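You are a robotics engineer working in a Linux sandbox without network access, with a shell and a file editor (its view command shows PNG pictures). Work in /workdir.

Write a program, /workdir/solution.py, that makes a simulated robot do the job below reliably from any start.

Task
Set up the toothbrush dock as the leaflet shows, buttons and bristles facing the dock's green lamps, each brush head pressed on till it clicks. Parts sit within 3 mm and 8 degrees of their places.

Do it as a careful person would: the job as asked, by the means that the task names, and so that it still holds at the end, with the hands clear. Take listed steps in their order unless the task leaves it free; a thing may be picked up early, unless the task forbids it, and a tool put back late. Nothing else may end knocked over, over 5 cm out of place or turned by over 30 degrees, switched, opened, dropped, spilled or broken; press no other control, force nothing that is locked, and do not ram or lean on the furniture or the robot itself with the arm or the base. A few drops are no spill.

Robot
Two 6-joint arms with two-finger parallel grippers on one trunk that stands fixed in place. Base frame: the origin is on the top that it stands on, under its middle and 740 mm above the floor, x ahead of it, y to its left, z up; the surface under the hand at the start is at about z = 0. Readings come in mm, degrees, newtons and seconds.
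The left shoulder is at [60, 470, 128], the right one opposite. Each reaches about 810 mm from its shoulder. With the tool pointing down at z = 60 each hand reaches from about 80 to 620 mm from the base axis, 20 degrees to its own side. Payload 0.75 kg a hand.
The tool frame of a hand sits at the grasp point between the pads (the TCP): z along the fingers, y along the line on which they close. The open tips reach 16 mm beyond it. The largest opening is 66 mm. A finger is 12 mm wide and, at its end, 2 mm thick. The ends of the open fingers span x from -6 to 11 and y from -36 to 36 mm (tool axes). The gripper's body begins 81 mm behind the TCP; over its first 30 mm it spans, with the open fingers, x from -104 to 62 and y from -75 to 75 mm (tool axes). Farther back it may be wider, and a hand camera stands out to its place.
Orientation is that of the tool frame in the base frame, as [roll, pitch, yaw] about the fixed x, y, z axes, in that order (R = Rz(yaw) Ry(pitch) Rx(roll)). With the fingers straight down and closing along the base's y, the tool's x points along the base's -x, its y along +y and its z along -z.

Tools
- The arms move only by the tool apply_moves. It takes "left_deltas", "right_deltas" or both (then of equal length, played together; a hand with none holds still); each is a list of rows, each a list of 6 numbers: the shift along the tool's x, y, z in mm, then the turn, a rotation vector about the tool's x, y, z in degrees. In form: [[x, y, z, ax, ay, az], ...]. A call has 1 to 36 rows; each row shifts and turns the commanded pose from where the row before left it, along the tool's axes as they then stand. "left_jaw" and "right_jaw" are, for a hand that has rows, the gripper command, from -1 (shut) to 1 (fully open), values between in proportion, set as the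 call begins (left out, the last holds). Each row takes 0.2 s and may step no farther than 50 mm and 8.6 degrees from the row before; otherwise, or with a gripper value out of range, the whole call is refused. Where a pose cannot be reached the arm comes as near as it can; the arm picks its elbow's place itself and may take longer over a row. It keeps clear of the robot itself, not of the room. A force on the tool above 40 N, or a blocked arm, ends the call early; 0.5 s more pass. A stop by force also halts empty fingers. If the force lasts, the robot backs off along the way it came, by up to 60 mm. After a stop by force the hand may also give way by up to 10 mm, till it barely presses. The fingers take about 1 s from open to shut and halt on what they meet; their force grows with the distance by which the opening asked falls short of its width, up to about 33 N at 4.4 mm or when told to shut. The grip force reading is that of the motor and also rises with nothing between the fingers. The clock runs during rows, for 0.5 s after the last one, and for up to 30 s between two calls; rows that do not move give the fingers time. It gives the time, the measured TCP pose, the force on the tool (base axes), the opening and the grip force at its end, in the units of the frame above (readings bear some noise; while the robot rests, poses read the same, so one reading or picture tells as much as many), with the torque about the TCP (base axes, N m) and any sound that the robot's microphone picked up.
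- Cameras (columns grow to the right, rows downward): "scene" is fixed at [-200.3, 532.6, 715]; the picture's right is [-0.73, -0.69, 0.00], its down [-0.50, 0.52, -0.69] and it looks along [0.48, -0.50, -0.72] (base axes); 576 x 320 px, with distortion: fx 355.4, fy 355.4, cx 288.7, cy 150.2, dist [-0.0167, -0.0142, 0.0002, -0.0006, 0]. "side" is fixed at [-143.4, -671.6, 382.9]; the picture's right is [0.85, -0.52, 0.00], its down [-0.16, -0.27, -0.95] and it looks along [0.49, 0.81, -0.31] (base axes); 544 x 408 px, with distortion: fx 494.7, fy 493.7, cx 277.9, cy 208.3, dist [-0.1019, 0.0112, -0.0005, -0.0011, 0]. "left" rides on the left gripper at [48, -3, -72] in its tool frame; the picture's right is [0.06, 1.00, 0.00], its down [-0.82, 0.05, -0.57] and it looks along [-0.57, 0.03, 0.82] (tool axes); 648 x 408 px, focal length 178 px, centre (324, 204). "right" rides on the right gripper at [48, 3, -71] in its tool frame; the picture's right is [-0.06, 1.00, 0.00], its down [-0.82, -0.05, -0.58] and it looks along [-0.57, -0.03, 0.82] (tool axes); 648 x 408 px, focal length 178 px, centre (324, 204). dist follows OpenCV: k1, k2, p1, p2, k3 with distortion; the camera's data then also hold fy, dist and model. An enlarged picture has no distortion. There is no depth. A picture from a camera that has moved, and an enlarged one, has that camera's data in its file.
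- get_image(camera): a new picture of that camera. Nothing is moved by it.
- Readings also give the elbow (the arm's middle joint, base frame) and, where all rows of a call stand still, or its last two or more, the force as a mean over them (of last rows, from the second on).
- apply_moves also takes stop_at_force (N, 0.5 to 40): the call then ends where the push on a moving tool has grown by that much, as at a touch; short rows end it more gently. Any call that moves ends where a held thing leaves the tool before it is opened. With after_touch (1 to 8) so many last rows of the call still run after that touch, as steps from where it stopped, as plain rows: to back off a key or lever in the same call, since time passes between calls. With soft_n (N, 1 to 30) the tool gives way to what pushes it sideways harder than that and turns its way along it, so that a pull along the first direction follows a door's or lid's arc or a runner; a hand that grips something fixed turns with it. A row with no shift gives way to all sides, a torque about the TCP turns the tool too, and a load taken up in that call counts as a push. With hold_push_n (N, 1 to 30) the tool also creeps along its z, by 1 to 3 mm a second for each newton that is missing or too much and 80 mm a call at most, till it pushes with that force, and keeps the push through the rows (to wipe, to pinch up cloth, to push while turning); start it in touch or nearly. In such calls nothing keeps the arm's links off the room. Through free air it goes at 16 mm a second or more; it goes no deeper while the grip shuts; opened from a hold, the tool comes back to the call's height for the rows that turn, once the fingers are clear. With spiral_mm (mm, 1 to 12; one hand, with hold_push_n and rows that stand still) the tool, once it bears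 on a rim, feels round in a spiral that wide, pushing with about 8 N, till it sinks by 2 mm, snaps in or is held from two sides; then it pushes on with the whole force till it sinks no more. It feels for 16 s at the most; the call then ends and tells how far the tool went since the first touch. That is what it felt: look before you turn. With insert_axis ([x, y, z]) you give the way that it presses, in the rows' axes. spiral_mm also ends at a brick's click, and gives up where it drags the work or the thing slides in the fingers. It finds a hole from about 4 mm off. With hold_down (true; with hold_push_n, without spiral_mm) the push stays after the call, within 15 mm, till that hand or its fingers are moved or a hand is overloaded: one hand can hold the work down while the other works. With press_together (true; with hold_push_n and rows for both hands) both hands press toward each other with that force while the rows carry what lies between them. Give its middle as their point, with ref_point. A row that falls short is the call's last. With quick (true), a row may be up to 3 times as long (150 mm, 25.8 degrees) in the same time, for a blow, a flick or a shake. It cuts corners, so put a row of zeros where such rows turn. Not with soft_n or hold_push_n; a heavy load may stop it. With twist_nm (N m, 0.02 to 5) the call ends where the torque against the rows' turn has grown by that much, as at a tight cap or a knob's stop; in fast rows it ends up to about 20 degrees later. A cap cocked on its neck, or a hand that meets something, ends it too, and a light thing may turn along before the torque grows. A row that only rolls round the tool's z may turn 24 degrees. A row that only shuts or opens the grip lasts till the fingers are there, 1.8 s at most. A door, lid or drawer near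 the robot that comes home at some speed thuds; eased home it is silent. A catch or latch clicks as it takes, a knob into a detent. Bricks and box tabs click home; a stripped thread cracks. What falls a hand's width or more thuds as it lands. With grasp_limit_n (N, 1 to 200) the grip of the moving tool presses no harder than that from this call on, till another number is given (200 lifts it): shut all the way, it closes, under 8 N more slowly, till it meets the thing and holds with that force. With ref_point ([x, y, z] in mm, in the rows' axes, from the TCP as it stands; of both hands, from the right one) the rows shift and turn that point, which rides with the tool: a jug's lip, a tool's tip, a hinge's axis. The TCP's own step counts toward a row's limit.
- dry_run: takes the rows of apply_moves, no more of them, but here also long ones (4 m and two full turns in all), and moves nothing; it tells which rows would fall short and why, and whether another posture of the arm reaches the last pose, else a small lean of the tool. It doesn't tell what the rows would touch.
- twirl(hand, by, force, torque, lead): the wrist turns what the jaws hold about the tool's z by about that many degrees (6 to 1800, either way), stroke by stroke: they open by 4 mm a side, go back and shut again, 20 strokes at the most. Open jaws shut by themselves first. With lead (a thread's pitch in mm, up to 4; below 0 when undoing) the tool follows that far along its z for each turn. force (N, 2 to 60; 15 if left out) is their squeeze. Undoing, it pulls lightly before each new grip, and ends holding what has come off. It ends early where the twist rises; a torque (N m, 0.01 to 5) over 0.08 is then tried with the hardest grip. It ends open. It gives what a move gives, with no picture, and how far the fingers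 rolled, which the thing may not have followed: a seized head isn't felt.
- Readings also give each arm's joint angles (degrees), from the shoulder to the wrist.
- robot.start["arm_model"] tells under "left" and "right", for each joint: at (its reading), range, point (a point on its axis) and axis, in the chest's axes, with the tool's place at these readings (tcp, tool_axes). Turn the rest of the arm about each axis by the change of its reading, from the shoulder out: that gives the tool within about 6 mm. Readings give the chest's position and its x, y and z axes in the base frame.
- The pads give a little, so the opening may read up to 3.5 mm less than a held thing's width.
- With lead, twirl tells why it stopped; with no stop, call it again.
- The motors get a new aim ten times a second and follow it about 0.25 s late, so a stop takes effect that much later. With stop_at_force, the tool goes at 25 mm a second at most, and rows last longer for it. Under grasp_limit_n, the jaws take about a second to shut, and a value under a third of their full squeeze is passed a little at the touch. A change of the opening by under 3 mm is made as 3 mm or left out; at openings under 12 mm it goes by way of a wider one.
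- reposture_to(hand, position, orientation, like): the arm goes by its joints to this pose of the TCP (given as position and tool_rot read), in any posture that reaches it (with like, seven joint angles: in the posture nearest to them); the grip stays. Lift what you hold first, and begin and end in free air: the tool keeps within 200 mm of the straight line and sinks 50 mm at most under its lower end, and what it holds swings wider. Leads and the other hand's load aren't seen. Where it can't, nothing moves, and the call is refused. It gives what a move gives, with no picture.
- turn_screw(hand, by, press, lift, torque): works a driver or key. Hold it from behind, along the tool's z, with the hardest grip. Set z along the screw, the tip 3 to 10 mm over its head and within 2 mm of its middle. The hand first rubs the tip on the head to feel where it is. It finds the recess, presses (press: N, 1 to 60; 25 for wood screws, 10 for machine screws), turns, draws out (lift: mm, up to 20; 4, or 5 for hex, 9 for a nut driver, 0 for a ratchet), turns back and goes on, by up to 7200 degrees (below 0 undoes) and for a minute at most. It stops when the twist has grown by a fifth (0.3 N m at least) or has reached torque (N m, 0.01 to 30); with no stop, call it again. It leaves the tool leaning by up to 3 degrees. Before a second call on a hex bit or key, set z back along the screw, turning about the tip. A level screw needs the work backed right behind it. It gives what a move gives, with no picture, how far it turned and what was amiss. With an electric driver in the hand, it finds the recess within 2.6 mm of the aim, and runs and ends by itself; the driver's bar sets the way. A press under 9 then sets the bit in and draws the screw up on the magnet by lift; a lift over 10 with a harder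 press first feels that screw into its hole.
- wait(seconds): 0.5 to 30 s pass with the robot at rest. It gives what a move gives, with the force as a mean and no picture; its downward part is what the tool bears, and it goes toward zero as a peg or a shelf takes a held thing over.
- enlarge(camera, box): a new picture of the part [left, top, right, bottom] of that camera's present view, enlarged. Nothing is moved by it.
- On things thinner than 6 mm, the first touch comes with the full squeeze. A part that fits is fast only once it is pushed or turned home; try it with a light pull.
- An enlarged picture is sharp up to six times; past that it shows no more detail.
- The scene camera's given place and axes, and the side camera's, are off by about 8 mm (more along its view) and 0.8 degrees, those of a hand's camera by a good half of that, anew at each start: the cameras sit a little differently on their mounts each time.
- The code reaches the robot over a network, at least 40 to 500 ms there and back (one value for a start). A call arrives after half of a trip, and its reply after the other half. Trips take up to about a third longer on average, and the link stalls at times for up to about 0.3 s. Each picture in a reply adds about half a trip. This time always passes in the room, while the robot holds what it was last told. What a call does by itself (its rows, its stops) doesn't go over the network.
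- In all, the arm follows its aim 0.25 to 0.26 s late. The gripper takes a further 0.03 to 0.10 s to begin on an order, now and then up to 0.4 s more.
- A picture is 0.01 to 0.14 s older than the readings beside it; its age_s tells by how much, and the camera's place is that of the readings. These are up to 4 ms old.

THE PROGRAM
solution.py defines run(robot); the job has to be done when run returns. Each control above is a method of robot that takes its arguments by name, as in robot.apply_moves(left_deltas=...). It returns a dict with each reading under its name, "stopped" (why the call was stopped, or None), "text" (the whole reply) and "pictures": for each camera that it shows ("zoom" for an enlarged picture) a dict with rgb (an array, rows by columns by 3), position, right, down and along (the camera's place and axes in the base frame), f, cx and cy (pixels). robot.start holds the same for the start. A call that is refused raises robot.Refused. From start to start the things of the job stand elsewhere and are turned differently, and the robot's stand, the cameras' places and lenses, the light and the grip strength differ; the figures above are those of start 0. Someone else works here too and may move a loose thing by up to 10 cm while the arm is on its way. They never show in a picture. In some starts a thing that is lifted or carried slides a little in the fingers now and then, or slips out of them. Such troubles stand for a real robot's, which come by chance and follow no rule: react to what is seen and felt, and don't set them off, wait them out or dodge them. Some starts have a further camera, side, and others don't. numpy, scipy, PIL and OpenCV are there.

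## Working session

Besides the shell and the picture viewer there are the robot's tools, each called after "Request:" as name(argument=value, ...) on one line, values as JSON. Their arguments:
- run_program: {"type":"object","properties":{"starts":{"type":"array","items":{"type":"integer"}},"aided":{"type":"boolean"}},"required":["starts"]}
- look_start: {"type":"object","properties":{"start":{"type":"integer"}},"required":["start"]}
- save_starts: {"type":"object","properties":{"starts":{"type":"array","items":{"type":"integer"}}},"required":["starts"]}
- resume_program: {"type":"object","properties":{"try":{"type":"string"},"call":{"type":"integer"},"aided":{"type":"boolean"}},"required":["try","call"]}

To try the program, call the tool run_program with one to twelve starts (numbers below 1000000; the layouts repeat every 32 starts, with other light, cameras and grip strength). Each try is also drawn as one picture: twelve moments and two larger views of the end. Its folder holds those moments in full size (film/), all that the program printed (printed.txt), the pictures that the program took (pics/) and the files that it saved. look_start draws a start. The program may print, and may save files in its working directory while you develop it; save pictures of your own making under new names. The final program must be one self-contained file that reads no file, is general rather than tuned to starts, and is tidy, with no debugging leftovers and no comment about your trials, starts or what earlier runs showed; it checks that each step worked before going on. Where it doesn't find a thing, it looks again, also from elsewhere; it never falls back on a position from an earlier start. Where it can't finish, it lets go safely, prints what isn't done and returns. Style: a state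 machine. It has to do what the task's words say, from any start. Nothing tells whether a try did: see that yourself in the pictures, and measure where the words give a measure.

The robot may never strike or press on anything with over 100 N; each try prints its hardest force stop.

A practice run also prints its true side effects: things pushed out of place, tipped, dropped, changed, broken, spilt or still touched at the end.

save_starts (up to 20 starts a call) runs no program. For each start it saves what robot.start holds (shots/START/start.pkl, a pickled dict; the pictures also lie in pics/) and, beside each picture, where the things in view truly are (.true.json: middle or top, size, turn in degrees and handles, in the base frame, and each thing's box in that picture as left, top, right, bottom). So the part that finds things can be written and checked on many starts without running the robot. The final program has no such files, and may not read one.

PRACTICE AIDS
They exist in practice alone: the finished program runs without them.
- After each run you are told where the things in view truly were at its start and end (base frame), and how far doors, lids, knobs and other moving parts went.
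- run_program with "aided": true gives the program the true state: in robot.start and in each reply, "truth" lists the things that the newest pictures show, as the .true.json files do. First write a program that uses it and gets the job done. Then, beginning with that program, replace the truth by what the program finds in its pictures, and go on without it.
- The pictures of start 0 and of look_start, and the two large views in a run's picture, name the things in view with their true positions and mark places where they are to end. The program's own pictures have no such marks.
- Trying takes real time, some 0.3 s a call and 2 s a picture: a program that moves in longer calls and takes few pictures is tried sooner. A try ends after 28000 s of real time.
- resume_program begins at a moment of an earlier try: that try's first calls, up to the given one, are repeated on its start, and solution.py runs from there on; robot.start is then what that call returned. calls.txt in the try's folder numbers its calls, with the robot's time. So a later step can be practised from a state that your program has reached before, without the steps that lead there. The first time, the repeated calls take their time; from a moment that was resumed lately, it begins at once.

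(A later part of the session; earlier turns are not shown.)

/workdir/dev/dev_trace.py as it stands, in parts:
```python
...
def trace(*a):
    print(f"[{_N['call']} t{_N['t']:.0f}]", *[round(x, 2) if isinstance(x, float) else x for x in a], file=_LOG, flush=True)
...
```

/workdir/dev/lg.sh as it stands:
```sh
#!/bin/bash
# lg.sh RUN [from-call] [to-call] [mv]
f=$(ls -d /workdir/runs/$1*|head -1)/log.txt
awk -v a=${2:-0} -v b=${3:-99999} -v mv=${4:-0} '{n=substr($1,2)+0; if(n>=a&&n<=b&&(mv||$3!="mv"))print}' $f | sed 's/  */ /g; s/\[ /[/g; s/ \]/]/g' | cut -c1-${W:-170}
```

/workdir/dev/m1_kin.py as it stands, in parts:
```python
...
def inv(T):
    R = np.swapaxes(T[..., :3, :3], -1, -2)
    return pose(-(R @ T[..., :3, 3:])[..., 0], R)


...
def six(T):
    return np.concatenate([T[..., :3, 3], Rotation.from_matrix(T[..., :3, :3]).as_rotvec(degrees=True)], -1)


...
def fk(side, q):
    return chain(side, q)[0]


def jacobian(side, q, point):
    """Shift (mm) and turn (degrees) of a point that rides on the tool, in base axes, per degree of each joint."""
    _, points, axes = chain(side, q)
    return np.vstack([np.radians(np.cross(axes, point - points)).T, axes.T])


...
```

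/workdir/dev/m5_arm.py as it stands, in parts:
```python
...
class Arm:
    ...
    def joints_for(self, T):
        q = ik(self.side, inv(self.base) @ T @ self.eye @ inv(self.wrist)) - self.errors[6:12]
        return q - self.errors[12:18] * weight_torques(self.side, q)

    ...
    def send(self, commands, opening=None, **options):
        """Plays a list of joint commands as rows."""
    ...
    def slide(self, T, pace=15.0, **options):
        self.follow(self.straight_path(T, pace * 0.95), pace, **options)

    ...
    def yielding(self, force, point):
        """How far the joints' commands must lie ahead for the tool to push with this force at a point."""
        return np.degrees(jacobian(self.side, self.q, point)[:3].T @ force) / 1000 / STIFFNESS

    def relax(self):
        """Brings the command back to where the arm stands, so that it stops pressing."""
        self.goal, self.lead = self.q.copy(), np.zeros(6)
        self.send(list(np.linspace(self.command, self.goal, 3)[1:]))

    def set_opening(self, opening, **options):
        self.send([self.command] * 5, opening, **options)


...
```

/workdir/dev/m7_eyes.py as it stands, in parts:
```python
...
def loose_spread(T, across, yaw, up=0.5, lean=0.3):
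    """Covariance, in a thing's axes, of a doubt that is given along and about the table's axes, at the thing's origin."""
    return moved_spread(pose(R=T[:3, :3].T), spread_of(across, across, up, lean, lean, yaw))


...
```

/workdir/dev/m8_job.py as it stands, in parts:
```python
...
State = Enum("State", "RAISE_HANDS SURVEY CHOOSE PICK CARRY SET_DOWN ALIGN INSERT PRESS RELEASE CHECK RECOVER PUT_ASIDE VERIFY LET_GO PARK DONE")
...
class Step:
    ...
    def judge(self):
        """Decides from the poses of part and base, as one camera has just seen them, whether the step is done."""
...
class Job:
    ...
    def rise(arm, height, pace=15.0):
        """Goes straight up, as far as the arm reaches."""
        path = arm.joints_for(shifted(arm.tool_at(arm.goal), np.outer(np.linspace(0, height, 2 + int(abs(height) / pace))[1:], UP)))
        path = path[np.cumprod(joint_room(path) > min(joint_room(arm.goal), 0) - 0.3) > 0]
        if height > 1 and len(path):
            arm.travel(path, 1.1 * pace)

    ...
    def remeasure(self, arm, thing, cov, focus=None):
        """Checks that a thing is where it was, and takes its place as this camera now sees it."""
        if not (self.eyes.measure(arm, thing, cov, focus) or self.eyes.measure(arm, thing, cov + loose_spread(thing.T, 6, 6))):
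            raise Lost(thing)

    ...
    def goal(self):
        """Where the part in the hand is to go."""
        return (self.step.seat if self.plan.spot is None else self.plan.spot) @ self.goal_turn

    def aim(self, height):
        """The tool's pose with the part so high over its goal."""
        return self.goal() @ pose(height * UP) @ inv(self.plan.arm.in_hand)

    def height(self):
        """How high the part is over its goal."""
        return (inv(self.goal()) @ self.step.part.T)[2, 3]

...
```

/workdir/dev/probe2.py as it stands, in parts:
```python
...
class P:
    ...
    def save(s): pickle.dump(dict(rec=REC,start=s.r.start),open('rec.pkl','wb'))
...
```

```bash
cd /workdir/dev; W=210 ./lg.sh 019 376 420 1 | grep -v "resid\|errors\|survey" | head -90
```

```text
[376 t630] fit 121 orange ring r share 1.00 n 44 miss 0.40 sur 0.6 f 1071 moved [0.62 -0.41 -0.24 -0.12 0.1 0.] true [287.0, 4.0, 173.0] 121 tilt=0 foot_top_z=[168.0, 177.0]
[376 t630] judge orange ring [-0.09 0.23 -0.41 0.44 0.42 29.96] True
[376 t630] STATE CHOOSE orange ring real 339 cpu 48
[376 t630] PLAN brush head 1 left cost 6.8 lean 20 q [-68. 48. 54. 6. 60. 159.] spot None
[376 t630] STATE PICK brush head 1 real 339 cpu 48
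[377 t634] mv r 17 [246. -472. 299.] err [1.93 1.11 -0.9 -1.31 0.22 1.36] F [2. -0. 2.] w 40.3 
[378 t642] mv l 36 [305. -99. 113.] err [-0.12 -1.07 0.29 -0.18 -0.27 -0.31] F [-2. 5. 0.] w 36.3 
[379 t642] fit 122 brush head 1 l share 0.89 n 67 miss 0.38 sur 0.8 f 1071 moved [0.73 0.24 1.49 0.34 -0.09 0.3] true [309.0, -103.0, 50.0] -120 tilt=0 foot_top_z=[12.0, 88.0]
[380 t645] mv l 7 [306. -100. 47.] err [-0.18 -0.25 0.68 -0.09 -0.56 -0.34] F [0. -0. 1.] w 36.3 
[381 t647] mv l 4 [303. -100. 36.] err [-0.03 0.28 -0.6 -0.06 0.53 0.31] F [0. -0. 1.] w 36.3 
[381 t647] settle [0.25 0.56 -0.07 -0.25 -0.04 0.25] [-0.03 0.28 -0.6 -0.06 0.53 0.31]
[382 t647] fit 123 brush head 1 l share 0.88 n 100 miss 0.38 sur 1.1 f 451 moved [-0.36 -0.13 -0.91 0.09 0.03 -0.18] true [309.0, -103.0, 50.0] -120 tilt=0 foot_top_z=[12.0, 88.0]
[382 t647] grasp off [0.29 -0.25 -0.8 -0.03 0.14 -0.47]
[383 t649] mv l 5 [303. -100. 35.] err [-0.04 0.07 -0.44 -0.05 0.38 0.21] F [-1. 1. 3.] w 13.2 
[383 t649] grip 13.2 15.0
[384 t651] mv l 6 [302. -97. 78.] err [-0.02 -0.11 -0.83 -0.08 0.09 0.57] F [-0. -0. -2.] w 13.2 
[385 t651] fit 124 brush head 1 l share 0.71 n 63 miss 0.44 sur 0.7 f 429 moved [-0.02 -0.39 -0.32 0.03 -0.43 1.08] true [309.0, -101.0, 94.0] -119 tilt=1 foot_top_z=[55.0, 132.0]
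[385 t651] STATE CARRY brush head 1 real 346 cpu 49
[386 t656] mv l 14 [291. 66. 248.] err [-0.1 0.73 -0.63 0.16 0.75 -0.09] F [2. -4. 1.] w 13.2 
[386 t656] STATE ALIGN brush head 1 real 348 cpu 50
[386 t656] peek [7, 41, 0, 0, 35, 83, 146, 49, 94, 44, 0, 0, 0, 165, 144, 208, 143] 6
[387 t657] mv l 3 [278. 86. 243.] err [-0.11 0.54 -0.43 0.17 0.53 -0.04] F [2. -3. 2.] w 13.2 
[388 t657] fit 125 brush head 1 l share 0.78 n 66 miss 0.48 sur 1.9 f 428 moved [-0.01 0.04 -2.44 0.36 -0.03 1.45] true [285.0, 84.0, 256.0] -100 tilt=0 foot_top_z=[218.0, 294.0]
[389 t657] fit 126 black handle l share 0.73 n 107 miss 0.59 sur 2.9 f 760 moved [3.18 2.09 0.27 0.68 -1.17 -0.04] true [300.0, 63.0, 116.0] -102 tilt=0 foot_top_z=[28.0, 203.0]
[390 t660] mv l 3 [291. 66. 237.] err [-0.09 -0.21 -0.11 0.5 -0.09 -0.16] F [-1. 2. -1.] w 13.2 
[391 t662] mv l 4 [292. 66. 231.] err [0.02 0.12 0.02 -0.15 -0.11 0.02] F [2. -2. 1.] w 13.2 
[391 t662] settle [0.12 0.61 1.07 0.04 -0.14 0.01] [0.02 0.12 0.02 -0.15 -0.11 0.02]
[392 t663] mv l 5 [292. 66. 230.] err [-0.05 0.2 -0.22 -0.08 0.22 0.14] F [2. -3. 1.] w 13.2 
[392 t663] settle [0.42 0.54 0.48 -0.18 -0.12 0.14] [-0.05 0.2 -0.22 -0.08 0.22 0.14]
[393 t665] mv l 5 [292. 66. 231.] err [0.19 -0.01 0.14 -0.43 -0.15 0.25] F [1. -3. 1.] w 13.2 
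[393 t665] settle [0.1 -0.05 0.9 0.13 -0.33 0.08] [0.19 -0.01 0.14 -0.43 -0.15 0.25]
[394 t665] fit 127 brush head 1 l share 0.64 n 54 miss 0.43 sur 0.2 f 450 moved [-0.01 -0.01 -0.04 0. -0. 0.15] true [298.0, 63.0, 245.0] -101 tilt=1 foot_top_z=[206.0, 283.0]
[394 t665] align 0 [0.29 0.71 1.42 0.28 0.13 0.2]
[395 t667] mv l 5 [292. 66. 230.] err [-0.02 0.02 0.04 -0.07 -0.1 0.2] F [2. -3. 2.] w 13.2 
[395 t667] settle [0.27 0.42 0.32 0.01 -0. 0.22] [-0.02 0.02 0.04 -0.07 -0.1 0.2]
[396 t667] fit 128 brush head 1 l share 0.64 n 54 miss 0.34 sur 0.2 f 450 moved [0.01 0.01 0.06 -0. -0.01 0.12] true [299.0, 64.0, 244.0] -101 tilt=1 foot_top_z=[205.0, 282.0]
[396 t667] align 1 [-0.04 0.56 0.55 -0.06 -0.04 0.28]
[396 t667] STATE INSERT brush head 1 real 360 cpu 51
[397 t669] mv l 4 [293. 66. 220.] err [-0.02 0.17 -0.24 -0.37 0.44 0.12] F [0. -2. 2.] w 13.2 
[397 t669] insert 19.2 19.74 [0.5 -2. 2.1] [-0.02 0.17 -0.24 -0.37 0.44 0.12]
[398 t671] mv l 5 [294. 64. 212.] err [0.07 0.39 0.42 -0.74 0.5 0.17] F [-2. 0. 11.] w 13.2 
[398 t671] insert 5.0 11.93 [-1.5 0.2 10.7] [0.07 0.39 0.42 -0.74 0.5 0.17]
[398 t671] INTERRUPTED the part does not go on
[398 t671] STATE RECOVER brush head 1 real 364 cpu 51
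[399 t673] mv l 6 [291. 66. 250.] err [0.02 -0.33 -0.03 0.22 -0.44 0.03] F [-2. 2. -3.] w 13.2 
[399 t673] STATE CARRY brush head 1 real 366 cpu 51
[400 t674] mv l 2 [292. 66. 248.] err [0.06 0.07 -0.17 -0.24 0.31 0.29] F [1. -4. 1.] w 13.2 
[400 t674] STATE ALIGN brush head 1 real 366 cpu 51
[400 t674] peek [11, 42, 0, 0, 43, 84, 147, 46, 104, 46, 0, 0, 0, 164, 143, 206, 145] 6
[401 t676] mv l 3 [279. 87. 243.] err [-0.1 0.02 0.09 -0.12 0.05 0.06] F [2. -3. -0.] w 13.2 
[402 t676] fit 129 brush head 1 l share 0.74 n 64 miss 0.32 sur 0.5 f 450 moved [-0.15 -0.24 0.07 -0.87 0.51 -0.05] true [286.0, 85.0, 257.0] -101 tilt=1 foot_top_z=[219.0, 296.0]
[403 t676] fit 130 black handle l share 0.37 n 33 miss 0.54 sur 1.6 f 759 moved [2.31 -0.25 0.08 -0.18 -0.09 -0.01] true [287.0, 84.0, 147.0] -101 tilt=1 foot_top_z=[59.0, 235.0]
[403 t676] fit 131 black handle l share 0.50 n 33 miss 0.72 sur 1.7 f 759 moved [4. 0.74 -0.08 0.37 -1.26 0.54] true [287.0, 84.0, 147.0] -101 tilt=1 foot_top_z=[59.0, 235.0]
[404 t679] mv l 3 [290. 68. 237.] err [0.2 0.2 -0.72 -0.53 0.33 0.03] F [-2. 3. -3.] w 13.2 
[405 t680] mv l 4 [291. 66. 231.] err [-0.01 -0.06 0.41 0.04 -0.32 0.15] F [1. -3. 0.] w 13.2 
[405 t680] settle [0.2 -0.37 1.78 -0.1 0.05 0.21] [-0.01 -0.06 0.41 0.04 -0.32 0.15]
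[406 t680] fit 132 brush head 1 l share 0.53 n 43 miss 0.46 sur 1.4 f 461 moved [-0.1 0.01 -0.04 -0.54 -0.29 0.27] true [298.0, 64.0, 243.0] -101 tilt=2 foot_top_z=[204.0, 281.0]
[406 t680] align 0 [0.48 0.65 2.31 -0.64 -0.45 0.47]
[407 t682] mv l 5 [291. 66. 232.] err [-0.02 -0.08 0.62 0.14 -0.47 -0.09] F [1. -4. -0.] w 13.2 
[407 t682] settle [0.13 -0.66 2.71 -0.1 0.07 0.03] [-0.02 -0.08 0.62 0.14 -0.47 -0.09]
[408 t684] mv l 5 [291. 67. 229.] err [0.06 -0.03 -0.07 -0.35 0.02 0.26] F [1. -3. -0.] w 13.2 
[408 t684] settle [0.64 0.44 -0.47 0.15 -0.22 0.18] [0.06 -0.03 -0.07 -0.35 0.02 0.26]
[409 t686] mv l 5 [290. 66. 229.] err [0.1 0.15 -0.28 0. 0.25 -0.09] F [2. -3. -0.] w 13.2 
[409 t686] settle [-0.95 -0.18 -0.28 -0.08 -0.07 -0.24] [0.1 0.15 -0.28 0. 0.25 -0.09]
[410 t688] mv l 5 [290. 66. 231.] err [-0.04 -0.04 0.37 0.28 -0.41 -0.2] F [1. -3. 0.] w 13.2 
[410 t688] settle [-0.54 -0.12 1.38 0.01 0.23 -0.07] [-0.04 -0.04 0.37 0.28 -0.41 -0.2]
[411 t688] fit 133 brush head 1 l share 0.57 n 46 miss 0.45 sur 3.5 f 468 moved [0.04 -0.02 -2.02 0.36 0.27 -0.31] true [297.0, 64.0, 242.0] -101 tilt=2 foot_top_z=[204.0, 281.0]
[411 t688] align 1 [0.7 -0.13 -0.28 0.13 0.2 -0.31]
[411 t688] STATE INSERT brush head 1 real 377 cpu 52
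[412 t690] mv l 4 [290. 65. 221.] err [-0.01 -0.12 0.14 0.48 -0.03 -0.08] F [-0. -0. 0.] w 13.2 
[412 t690] insert 19.2 18.76 [-0.3 -0.1 0.5] [-0.01 -0.12 0.14 0.48 -0.03 -0.08]
[413 t692] mv l 5 [293. 63. 214.] err [-0.15 0.31 0.73 0.05 0.32 -0.48] F [1. -0. 12.] w 13.2 
[413 t692] insert 5.0 12.56 [0.8 -0.5 11.5] [-0.15 0.31 0.73 0.05 0.32 -0.48]
[413 t692] INTERRUPTED the part does not go on
[413 t692] STATE RECOVER brush head 1 real 380 cpu 52
[414 t694] mv l 6 [289. 66. 253.] err [-0.06 -0.01 -0.19 0.5 -0.27 -0.23] F [-2. 3. -3.] w 13.2 
[414 t694] STATE CARRY brush head 1 real 381 cpu 52
[415 t695] mv l 2 [291. 66. 250.] err [0.01 -0.09 0.23 0.19 0.04 0.1] F [2. -4. -0.] w 13.2 
[415 t695] STATE ALIGN brush head 1 real 382 cpu 52
[415 t695] peek [6, 43, 0, 0, 21, 85, 137, 50, 85, 46, 0, 0, 0, 160, 140, 211, 148] 6
[416 t696] mv l 3 [279. 89. 244.] err [-0.07 0.27 -0.34 -0.39 0.48 0.09] F [1. -3. 0.] w 13.2 
[417 t696] fit 134 brush head 1 l share 0.70 n 51 miss 0.44 sur 1.0 f 487 moved [-0.33 -0.52 -0.42 -1.43 1.15 -0.28] true [286.0, 86.0, 256.0] -101 tilt=1 foot_top_z=[218.0, 294.0]
[418 t696] fit 135 black handle l share 0.35 n 33 miss 0.33 sur 1.5 f 777 moved [0.39 1.39 0.07 -0.34 0.16 -0.02] true [288.0, 86.0, 146.0] -101 tilt=1 foot_top_z=[58.0, 233.0]
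[418 t696] fit 136 black handle l share 0.45 n 50 miss 0.45 sur 2.2 f 777 moved [0.94 0.56 -0.83 -1.79 -0.93 -0.16] true [288.0, 86.0, 146.0] -101 tilt=1 foot_top_z=[58.0, 233.0]
[419 t696] fit 137 black handle l share 0.38 n 43 miss 0.53 sur 2.2 f 1071 moved [0.7 6.25 -0.3 0.12 -1. -1.16] true [287.0, 86.0, 146.0] -101 tilt=1 foot_top_z=[58.0, 233.0]
[419 t696] fit 138 black handle l share 0.46 n 49 miss 0.60 sur 4.4 f 1071 moved [17.25 -35.9 -0.17 -3.91 -2.25 -19.41] true [287.0, 86.0, 146.0] -101 tilt=1 foot_top_z=[58.0, 233.0]
[419 t696] LOST black handle
[419 t696] STATE RECOVER brush head 1 real 387 cpu 54
[420 t701] mv l 6 [275. 89. 289.] err [-0.02 0.09 -0.48 0.34 -0.17 0.07] F [-2. 4. -3.] w 13.2 
[420 t701] STATE SURVEY brush head 1 real 388 cpu 54
```

```bash
cd /workdir/dev; W=210 ./lg.sh 019 233 376 0 | grep "align\|insert\|INTERR\|judge\|PLAN\|set down\|LOST\|guess\|black handle\|pink handle\|teal handle" | cut -c1-200 | head -90; cat vf.py
```

```text
[233 t407] INTERRUPTED stopped in row 19 (right hand): the held thing left the tool; the commanded pose is now the measured one
[249 t434] guesses green ring [(1.73, array([165., -35., 0., 0., 0., 0.]))]
[251 t438] survey black handle [298.6 61.1 27.1] -102.9 0.3 off [-1.7 -1.5] -0.9
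[251 t438] survey pink handle [311.3 119.1 28.] -104.2 0.1 off [-2.7 -1.8] -1.2
[251 t438] survey teal handle [284.1 2.5 28.7] -103.7 0.1 off [-3. -2.5] -0.7
[251 t438] PLAN green ring left cost 4.3 lean 10 q [-74. 43. 65. -10. 76. -62.] spot None
[263 t462] fit 85 black handle l share 0.68 n 130 miss 0.50 sur 1.1 f 823 moved [0.13 -1.76 -0.63 -0.31 0.27 0.38] true [300.0, 63.0, 116.0] -102 tilt=0 foot_top_z=[28.0, 203.0]
[267 t466] fit 87 black handle l share 0.69 n 146 miss 0.62 sur 1.0 f 617 moved [0.46 0.06 0.6 -0.11 -0.1 0.4] true [300.0, 63.0, 116.0] -102 tilt=0 foot_top_z=[28.0, 203.0]
[267 t466] align 0 [-0.89 -1. -0.82 0.09 0.24 -0.53]
[270 t469] fit 89 black handle l share 0.71 n 151 miss 0.59 sur 0.5 f 616 moved [-0.39 0.21 0.04 0.01 0.07 0.24] true [300.0, 63.0, 116.0] -102 tilt=0 foot_top_z=[28.0, 203.0]
[270 t469] align 1 [-0.13 -0.92 -0.43 -0.42 0.3 -0.16]
[271 t472] insert 2.6 1.84 [3.4 -4.9 1.4] [-0.1 -0.09 -0. 0.05 0.08 -0.15]
[272 t473] insert -2.5 1.31 [3.1 -4.5 4.3] [-0.12 0.3 0.27 0.12 -0.09 -0.18]
[276 t478] judge green ring [0.22 -0.06 1.54 0.03 -0.27 99.92] True
[276 t478] PLAN yellow ring right cost 12.6 lean 35 q [69. 12. 126. 44. 56. -130.] spot None
[289 t504] fit 95 pink handle r share 0.84 n 147 miss 0.40 sur 0.5 f 460 moved [-0.26 0.96 0.07 -0.16 -0.05 -0.] true [314.0, 121.0, 116.0] -103 tilt=0 foot_top_z=[28.0, 203.0]
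[293 t508] fit 97 pink handle r share 0.80 n 95 miss 0.53 sur 0.5 f 434 moved [0.11 0.32 -0.2 -0.06 -0.08 0.15] true [314.0, 121.0, 116.0] -103 tilt=0 foot_top_z=[28.0, 203.0]
[293 t508] align 0 [0.45 0.13 -2.6 -0.05 -0.26 -0.01]
[294 t510] insert 2.6 0.13 [2.6 5.2 2.] [0.07 -0.46 0.44 -0.47 -0.22 0.22]
[295 t512] insert -2.5 0.14 [2.1 4.4 3.1] [0.08 -0.25 0.85 -0.48 -0.34 0.27]
[299 t517] judge yellow ring [-0.14 -0.44 0.14 -0.28 0.32 0.15] True
[299 t517] PLAN orange ring right cost 7.6 lean 20 q [75. 25. 98. 26. 55. 81.] spot None
[312 t538] fit 103 teal handle r share 0.89 n 120 miss 0.56 sur 0.6 f 766 moved [-1.31 0.1 -0.03 0.18 0. -0.05] true [287.0, 5.0, 116.0] -103 tilt=0 foot_top_z=[28.0, 203.0]
[315 t542] align 0 [0.54 0.29 -0.78 -0.21 0.05 -0.05]
[316 t544] insert 2.6 9.49 [1.9 3.7 3.9] [0.03 0.55 0.19 -0.5 0.27 -0.1]
[316 t544] INTERRUPTED the part does not go on
[321 t549] fit 106 teal handle r share 0.77 n 122 miss 0.50 sur 1.1 f 693 moved [1.22 -0.32 -0.66 -0.15 -0.15 0.] true [286.0, 4.0, 116.0] -102 tilt=0 foot_top_z=[28.0, 203.0]
[327 t558] align 0 [-0.2 -0.17 0.09 -0.09 0.08 -0.1]
[328 t560] insert 2.6 10.57 [1.8 2.6 5.1] [-0.03 0.4 0.71 -0.28 -0.33 -0.16]
[328 t560] INTERRUPTED the part does not go on
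[333 t566] fit 109 teal handle r share 0.82 n 122 miss 0.59 sur 0.6 f 700 moved [-0.62 0.09 0.31 -0.01 0.16 0.06] true [287.0, 4.0, 116.0] -102 tilt=0 foot_top_z=[28.0, 203.0]
[338 t574] align 0 [1.35 -0.46 -1.16 -0.37 -0.14 -0.1]
[341 t578] align 1 [0.43 -0.59 -0.83 -0.2 0.08 0.01]
[342 t580] insert 2.6 9.62 [1.7 3.2 5.1] [0.04 0.57 0.22 -0.44 0. 0.24]
[342 t580] INTERRUPTED the part does not go on
[348 t591] set down -3.0 0.28 [1.4 -0.5 7.3]
[352 t596] PLAN orange ring right cost 5.1 lean 10 q [75. 27. 93. 13. 61. 70.] spot None
[364 t613] fit 118 teal handle r share 0.93 n 111 miss 0.34 sur 0.5 f 746 moved [0.24 -0.13 -0.32 -0.15 -0.05 0.12] true [287.0, 4.0, 116.0] -101 tilt=0 foot_top_z=[28.0, 203.0]
[370 t620] fit 120 teal handle r share 0.85 n 116 miss 0.36 sur 0.3 f 593 moved [-0.13 0.03 0.11 -0.03 0.03 0.17] true [287.0, 4.0, 116.0] -101 tilt=0 foot_top_z=[28.0, 203.0]
[370 t620] align 0 [0.59 0.26 -0.5 0.23 0.43 -0.37]
[371 t623] insert 2.6 4.64 [0.9 0.7 0.8] [-0. 0.4 -0.28 0.26 0.25 0.01]
[372 t624] insert -2.5 -0.27 [2. 3.1 5.5] [-0.13 0.3 -0.1 0.34 0.4 -0.11]
[376 t630] judge orange ring [-0.09 0.23 -0.41 0.44 0.42 29.96] True
[376 t630] PLAN brush head 1 left cost 6.8 lean 20 q [-68. 48. 54. 6. 60. 159.] spot None
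import sys,pickle,glob
from dbg import *
from m7_eyes import *
def things():
    L=[make_pole(),make_dock(),make_leaflet(),make_tray(),*make_holders()]
    L+=[make_handle(c) for c,_ in BRUSHES]+[make_ring(c) for _,c in BRUSHES]+[make_head(k) for k in(1,2,3)]
    return {t.name:t for t in L}
TH=things()
def load(run,n):
    d=pickle.load(open(glob.glob(f'/workdir/runs/{run}*')[0]+f'/fits/{n}.pkl','rb')); pics=[]
    for p in d['pics']:
        q=Picture.__new__(Picture); q.raw=cv2.imdecode(p['png'],1).astype(np.float32); q.rgb=q.raw*p['gain'].astype(np.float32); q.f,q.centre,q.camera=p['f'],p['centre'],p['camera']; q.size=np.array(q.raw.shape[1::-1]); q.arm=None; pics.append(q)
    d['pics']=pics; d['thing']=TH[d['name']]; d['occ']=[(TH[k].shape,T) for k,T in d['others']]+[(finger_cover(d['opening']),d['tool'])]
    return d
if __name__=='__main__':
    run=sys.argv[1]; ims=[]
    for a in sys.argv[2:]:
        d=load(run,a.rstrip('pr'))
        for p in d['pics']:
            im=draw(p,[] if a.endswith('r') else [(d['thing'].shape,d['T'] if a.endswith('p') else d['fit'])],d['occ'])
            cv2.putText(im,f"{a} {d['name']} {d['share']:.2f}",(20,20),0,.6,(255,255,0),2); ims.append(im)
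    c=min(len(ims),3) if len(ims)!=4 else 2; w=648 if len(ims)<=4 else 520
    mont(ims,c,w=w,h=w*408//648)
```

```bash
cd /workdir/dev; python3 vf.py 019 99r 121r 70 71 && ls /tmp/a.png
```

```text
/tmp/a.png
```

View /tmp/a.png

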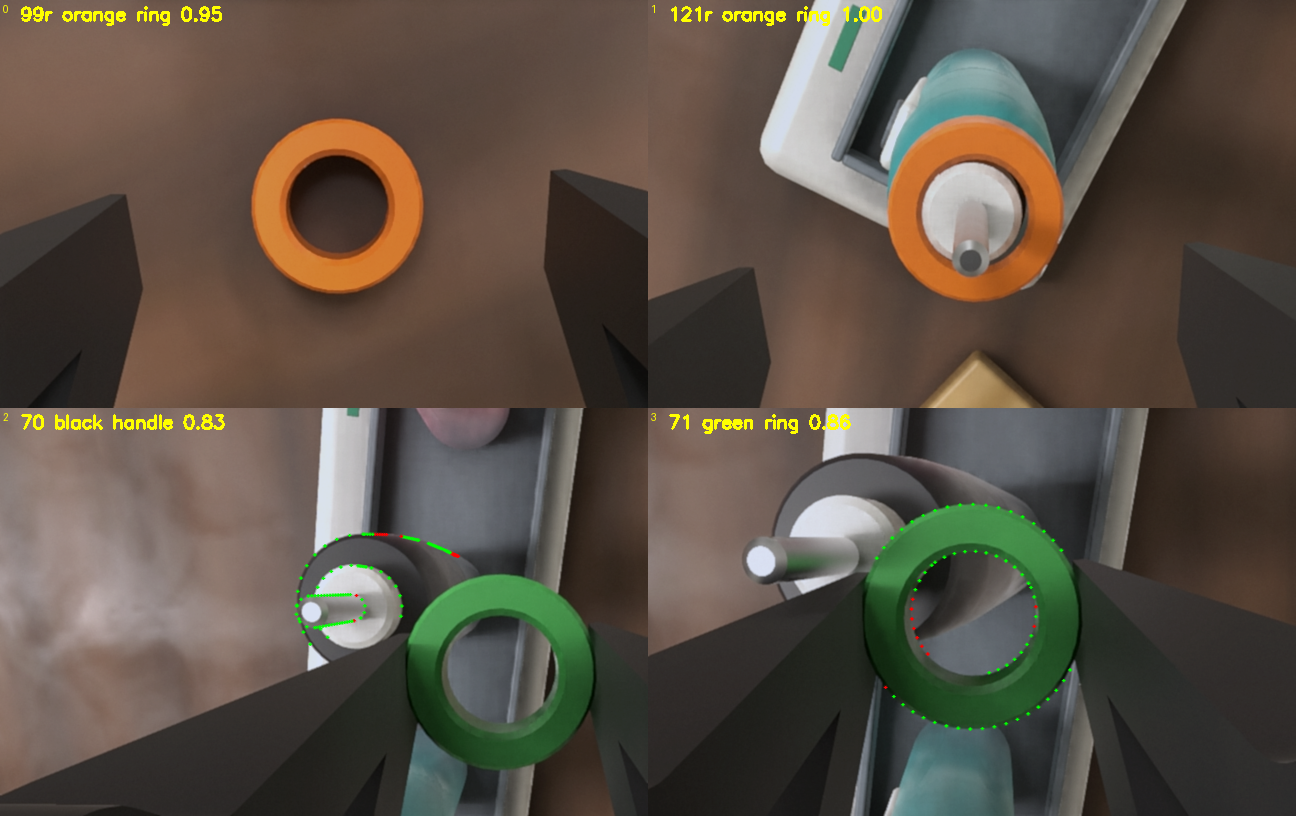

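```bash
cd /workdir/dev; cat > x3.py <<'E'
def _insert(self):
    arm, part = self.plan.arm, self.step.part
    last = {}
    take = arm.take
    def take2(reply): last['r'] = reply; take(reply)
    arm.take = take2
    def log(tag):
        r = last['r']; F = np.array(r[arm.side + '_force']); M = np.array(r[arm.side + '_moment'])
        J = jacobian(arm.side, arm.q, fk(arm.side, arm.q)[:3, 3])
        tau = np.degrees(J[:3].T @ F) / 1000 + J[3:].T @ M
        trace('P', tag, 'off', six(inv(self.goal()) @ part.T), 'F', F, 'tau', tau, 'dq', arm.command - arm.q, 'w', arm.opening)
        np.save(f'p{_N["call"]}.npy', np.r_[tau, arm.command - arm.q, arm.q, F, M])
    arm.slide(self.aim(19.0), 4.0); log('19')
    for h in (16, 13, 11):
        arm.slide(self.aim(h), 4.0); log(h)
    for force in (3, 6, 9, 12, 15, 18, 21, 24, 27, 30, 33):
        push = arm.yielding(-force * self.goal()[:3, 2], self.goal()[:3, 3])
        try: arm.send(list(np.linspace(arm.command, arm.joints_for(self.aim(self.height())) + arm.lead + push, 4)[[1, 2, 3, 3]]))
        except Interrupted as e: trace('int', e); break
        log(force)
        if force % 6 == 0:
            r = self.robot.get_image(camera='side' if 'side' in self.robot.start['pictures'] else 'scene')
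            trace('truth', [(x['name'], x['centre'], x['tilt'], x['foot_top_z']) for x in r['truth'] if 'black' in x['name'] or 'head' in x['name'] and x['centre'][2] > 150])
        if 'heard' in last['r']['text']: print(last['r']['text']); break
    arm.relax(); log('relax')
    arm.load = None; arm.set_opening(36); self.rise(arm, 88, 12)
    r = self.robot.get_image(camera='side'); trace('truth', [(x['name'], x['centre'], x['tilt'], x['foot_top_z']) for x in r['truth'] if 'black' in x['name'] or 'head' in x['name'] and x['centre'][2] > 150])
    self.remeasure(arm, part, loose_spread(part.T, 1.0, 2.0, 1.0, 1.5))
    self.step.judge()
    return State.DONE
Job.insert = _insert
E
python3 build.py x3.py 019@396
```

```text
2110 lines
```

Request:
resume_program(try="019_start0", call=396, aided=true)

```text
start 0: the program ran to its end; ended at 687 s after 15 calls; force stops 0; side effects: none; picture: runs/020_start0/film.png
truly, at the start (base frame, mm): toothbrush dock middle [295.0, 64.0, 21.0], turned -103.0 degrees; drip tray middle [89.0, 240.0, 8.0], turned 147.0 degrees; pink toothbrush handle middle [293.0, 256.0, 93.0], turned -81.0 degrees; yellow name ring middle [64.0, -146.0, 5.0], turned 52.0 degrees; black toothbrush handle middle [305.0, 386.0, 93.0], turned -117.0 degrees; green name ring middle [212.0, -292.0, 5.0], turned 86.0 degrees; teal toothbrush handle middle [299.0, 321.0, 93.0], turned -87.0 degrees; orange name ring middle [105.0, -25.0, 5.0], turned -150.0 degrees; brush head middle [309.0, -103.0, 50.0], turned -120.0 degrees; brush head middle [282.0, -151.0, 50.0], turned -120.0 degrees; brush head middle [255.0, -199.0, 50.0], turned -120.0 degrees; leaflet middle [530.0, -45.0, 133.0], turned -76.0 degrees; peg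 board middle [284.0, -152.0, 14.0], turned -120.0 degrees; handle block middle [299.0, 321.0, 12.0], turned -95.0 degrees
truly, at the end (base frame, mm): toothbrush dock middle [295.0, 64.0, 21.0], turned -103.0 degrees; drip tray middle [301.0, 63.0, 32.0], turned -103.0 degrees; pink toothbrush handle middle [314.0, 121.0, 116.0], turned -103.0 degrees; yellow name ring middle [314.0, 121.0, 173.0], turned -52.0 degrees; black toothbrush handle middle [300.0, 63.0, 116.0], turned -102.0 degrees; green name ring middle [301.0, 63.0, 173.0], turned 148.0 degrees; teal toothbrush handle middle [287.0, 4.0, 116.0], turned -101.0 degrees; orange name ring middle [287.0, 4.0, 173.0], turned 121.0 degrees; brush head middle [299.0, 63.0, 215.0], turned -102.0 degrees; brush head middle [281.0, -149.0, 50.0], turned -119.0 degrees; brush head middle [255.0, -197.0, 50.0], turned -119.0 degrees; leaflet middle [530.0, -45.0, 133.0], turned -76.0 degrees; peg board middle [283.0, -150.0, 14.0], turned -119.0 degrees; handle block middle [297.0, 322.0, 12.0], turned -95.0 degrees
t: 679.3
left_position: [293.5, 66.8, 200.1]
left_tool_rot: [179.4, -19.3, -33.4]
left_force: [-0.3, -1.2, 15.2]
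left_moment: [-0.09, -0.05, 0.0]
left_gripper_width: 13.2
left_grip_force: 32.9
left_joint angles: [63.8, 9.5, 0.0, 85.4, -9.8, 68.3, -147.4]
left_elbow: [108.2, 373.2, 414.1]
right_position: [249.6, -469.4, 297.3]
right_tool_rot: [177.2, 1.9, 179.9]
right_force: [-0.7, 0.4, -0.5]
right_moment: [0.0, 0.0, -0.01]
right_gripper_width: 40.3
right_grip_force: 0.1
right_joint angles: [-2.8, -31.4, 0.0, 105.6, 2.9, 104.1, -2.0]
right_elbow: [-44.8, -465.1, 414.9]
left joints allow a turn about the tool's z of: [20.0, -320.0]
chest position: [0.1, -0.0, 128.1]
chest axes: [[1.0, 0.0, 0.0002], [0.0, 1.0, 0.0], [-0.0002, 0.0, 1.0]]
heard: snap
Not in place: brush head 1, brush head 2, brush head 3
```

```bash
cd /workdir/dev; W=260 ./lg.sh 020 396 420 0 | grep -v settle; python3 vf.py 020 1001 1001r
```

```text
[396 t668] STATE INSERT brush head 1 real 310 cpu 0
[397 t669] P 19 off [-0.92 1.18 19.64 0.48 0.12 0.2] F [1.1 -1.3 1.7] tau [0.15 -0.57 -0.86 0.09 -0.33 -0.01] dq [0.15 -0.06 0.24 -0.27 -0.22 0.18] w 13.2
[398 t670] P 16 off [0.2 1.79 18.24 0.55 -0.22 0.1] F [0.1 -3. 3.4] tau [-0.61 -1.28 -1.71 -0.09 -0.67 -0.03] dq [0.09 0.27 0.49 -0.08 -0.13 0.01] w 13.2
[399 t672] P 13 off [-0.13 1.73 14.96 0.68 -0.17 -0.08] F [-0.7 -0.8 3.7] tau [-0.46 -1.62 -1.35 -0.07 -0.24 -0.] dq [0.1 0.77 0.26 -0.17 0.05 -0.12] w 13.2
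[400 t673] P 11 off [-0.14 1.98 12.04 0.53 -0.01 0.25] F [-1.2 1. 4.4] tau [-0.25 -2.15 -1.27 -0.02 0.02 -0.01] dq [0.11 0.75 0.46 -0.25 -0.19 0.21] w 13.2
[401 t674] P 3 off [-0.24 1.78 11.85 0.57 0.08 0.29] F [0. -0.6 7.8] tau [-0.16 -3.65 -2.98 0.24 -0.63 0.02] dq [0.16 1.04 0.52 -0.52 0.25 0.36] w 13.2
[402 t676] P 6 off [-0.81 -0.23 9.8 0.14 0.35 0.13] F [-0.9 -0.4 9.4] tau [-0.46 -4.46 -3.45 0.17 -0.64 -0.] dq [0.21 1.33 0.59 -0.44 0.3 0.21] w 13.2
[403 t676] truth [('black toothbrush handle', [300.0, 63.0, 116.0], 0, [28.0, 203.0]), ('brush head', [298.0, 63.0, 224.0], 1, [185.0, 262.0])]
[404 t678] P 9 off [-2.1 -1.19 3.42 -0.53 0.83 0.09] F [0.4 -0.3 7.3] tau [0.09 -3.44 -2.78 0.34 -0.57 0.01] dq [0.07 1.33 0.66 -0.28 0.35 -0.03] w 13.2
[405 t679] TEXT heard: snap
[405 t679] P 12 off [-1.31 -0.46 1.25 -0.23 0.5 0.12] F [-0.3 -1.2 15.2] tau [-0.4 -7.1 -5.73 0.34 -1.15 -0.01] dq [0.06 1.8 1.41 -0.44 0.4 -0.01] w 13.2
[406 t679] truth [('black toothbrush handle', [300.0, 63.0, 116.0], 0, [28.0, 203.0]), ('brush head', [298.0, 64.0, 215.0], 0, [177.0, 253.0])]
[407 t681] P relax off [-1.26 -0.66 1.35 -0.24 0.5 0.02] F [1. 0.3 0.2] tau [0.47 -0.16 -0.18 0.21 -0.11 -0.01] dq [0.01 0.03 -0.02 0.03 0.01 -0.1] w 13.2
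[410 t686] truth [('black toothbrush handle', [300.0, 63.0, 116.0], 0, [28.0, 203.0]), ('brush head', [299.0, 63.0, 215.0], 0, [177.0, 254.0])]
[411 t686] fit 1001 brush head 1 l share 0.80 n 51 miss 0.49 sur 1.0 f 1071 moved [0.65 0.44 1.44 -0.3 0.29 0.03] true [299.0, 63.0, 215.0] -102 tilt=0 foot_top_z=[177.0, 254.0]
[411 t686] judge brush head 1 [-0.59 -0.21 2.79 -0.53 0.79 0.04] False
```

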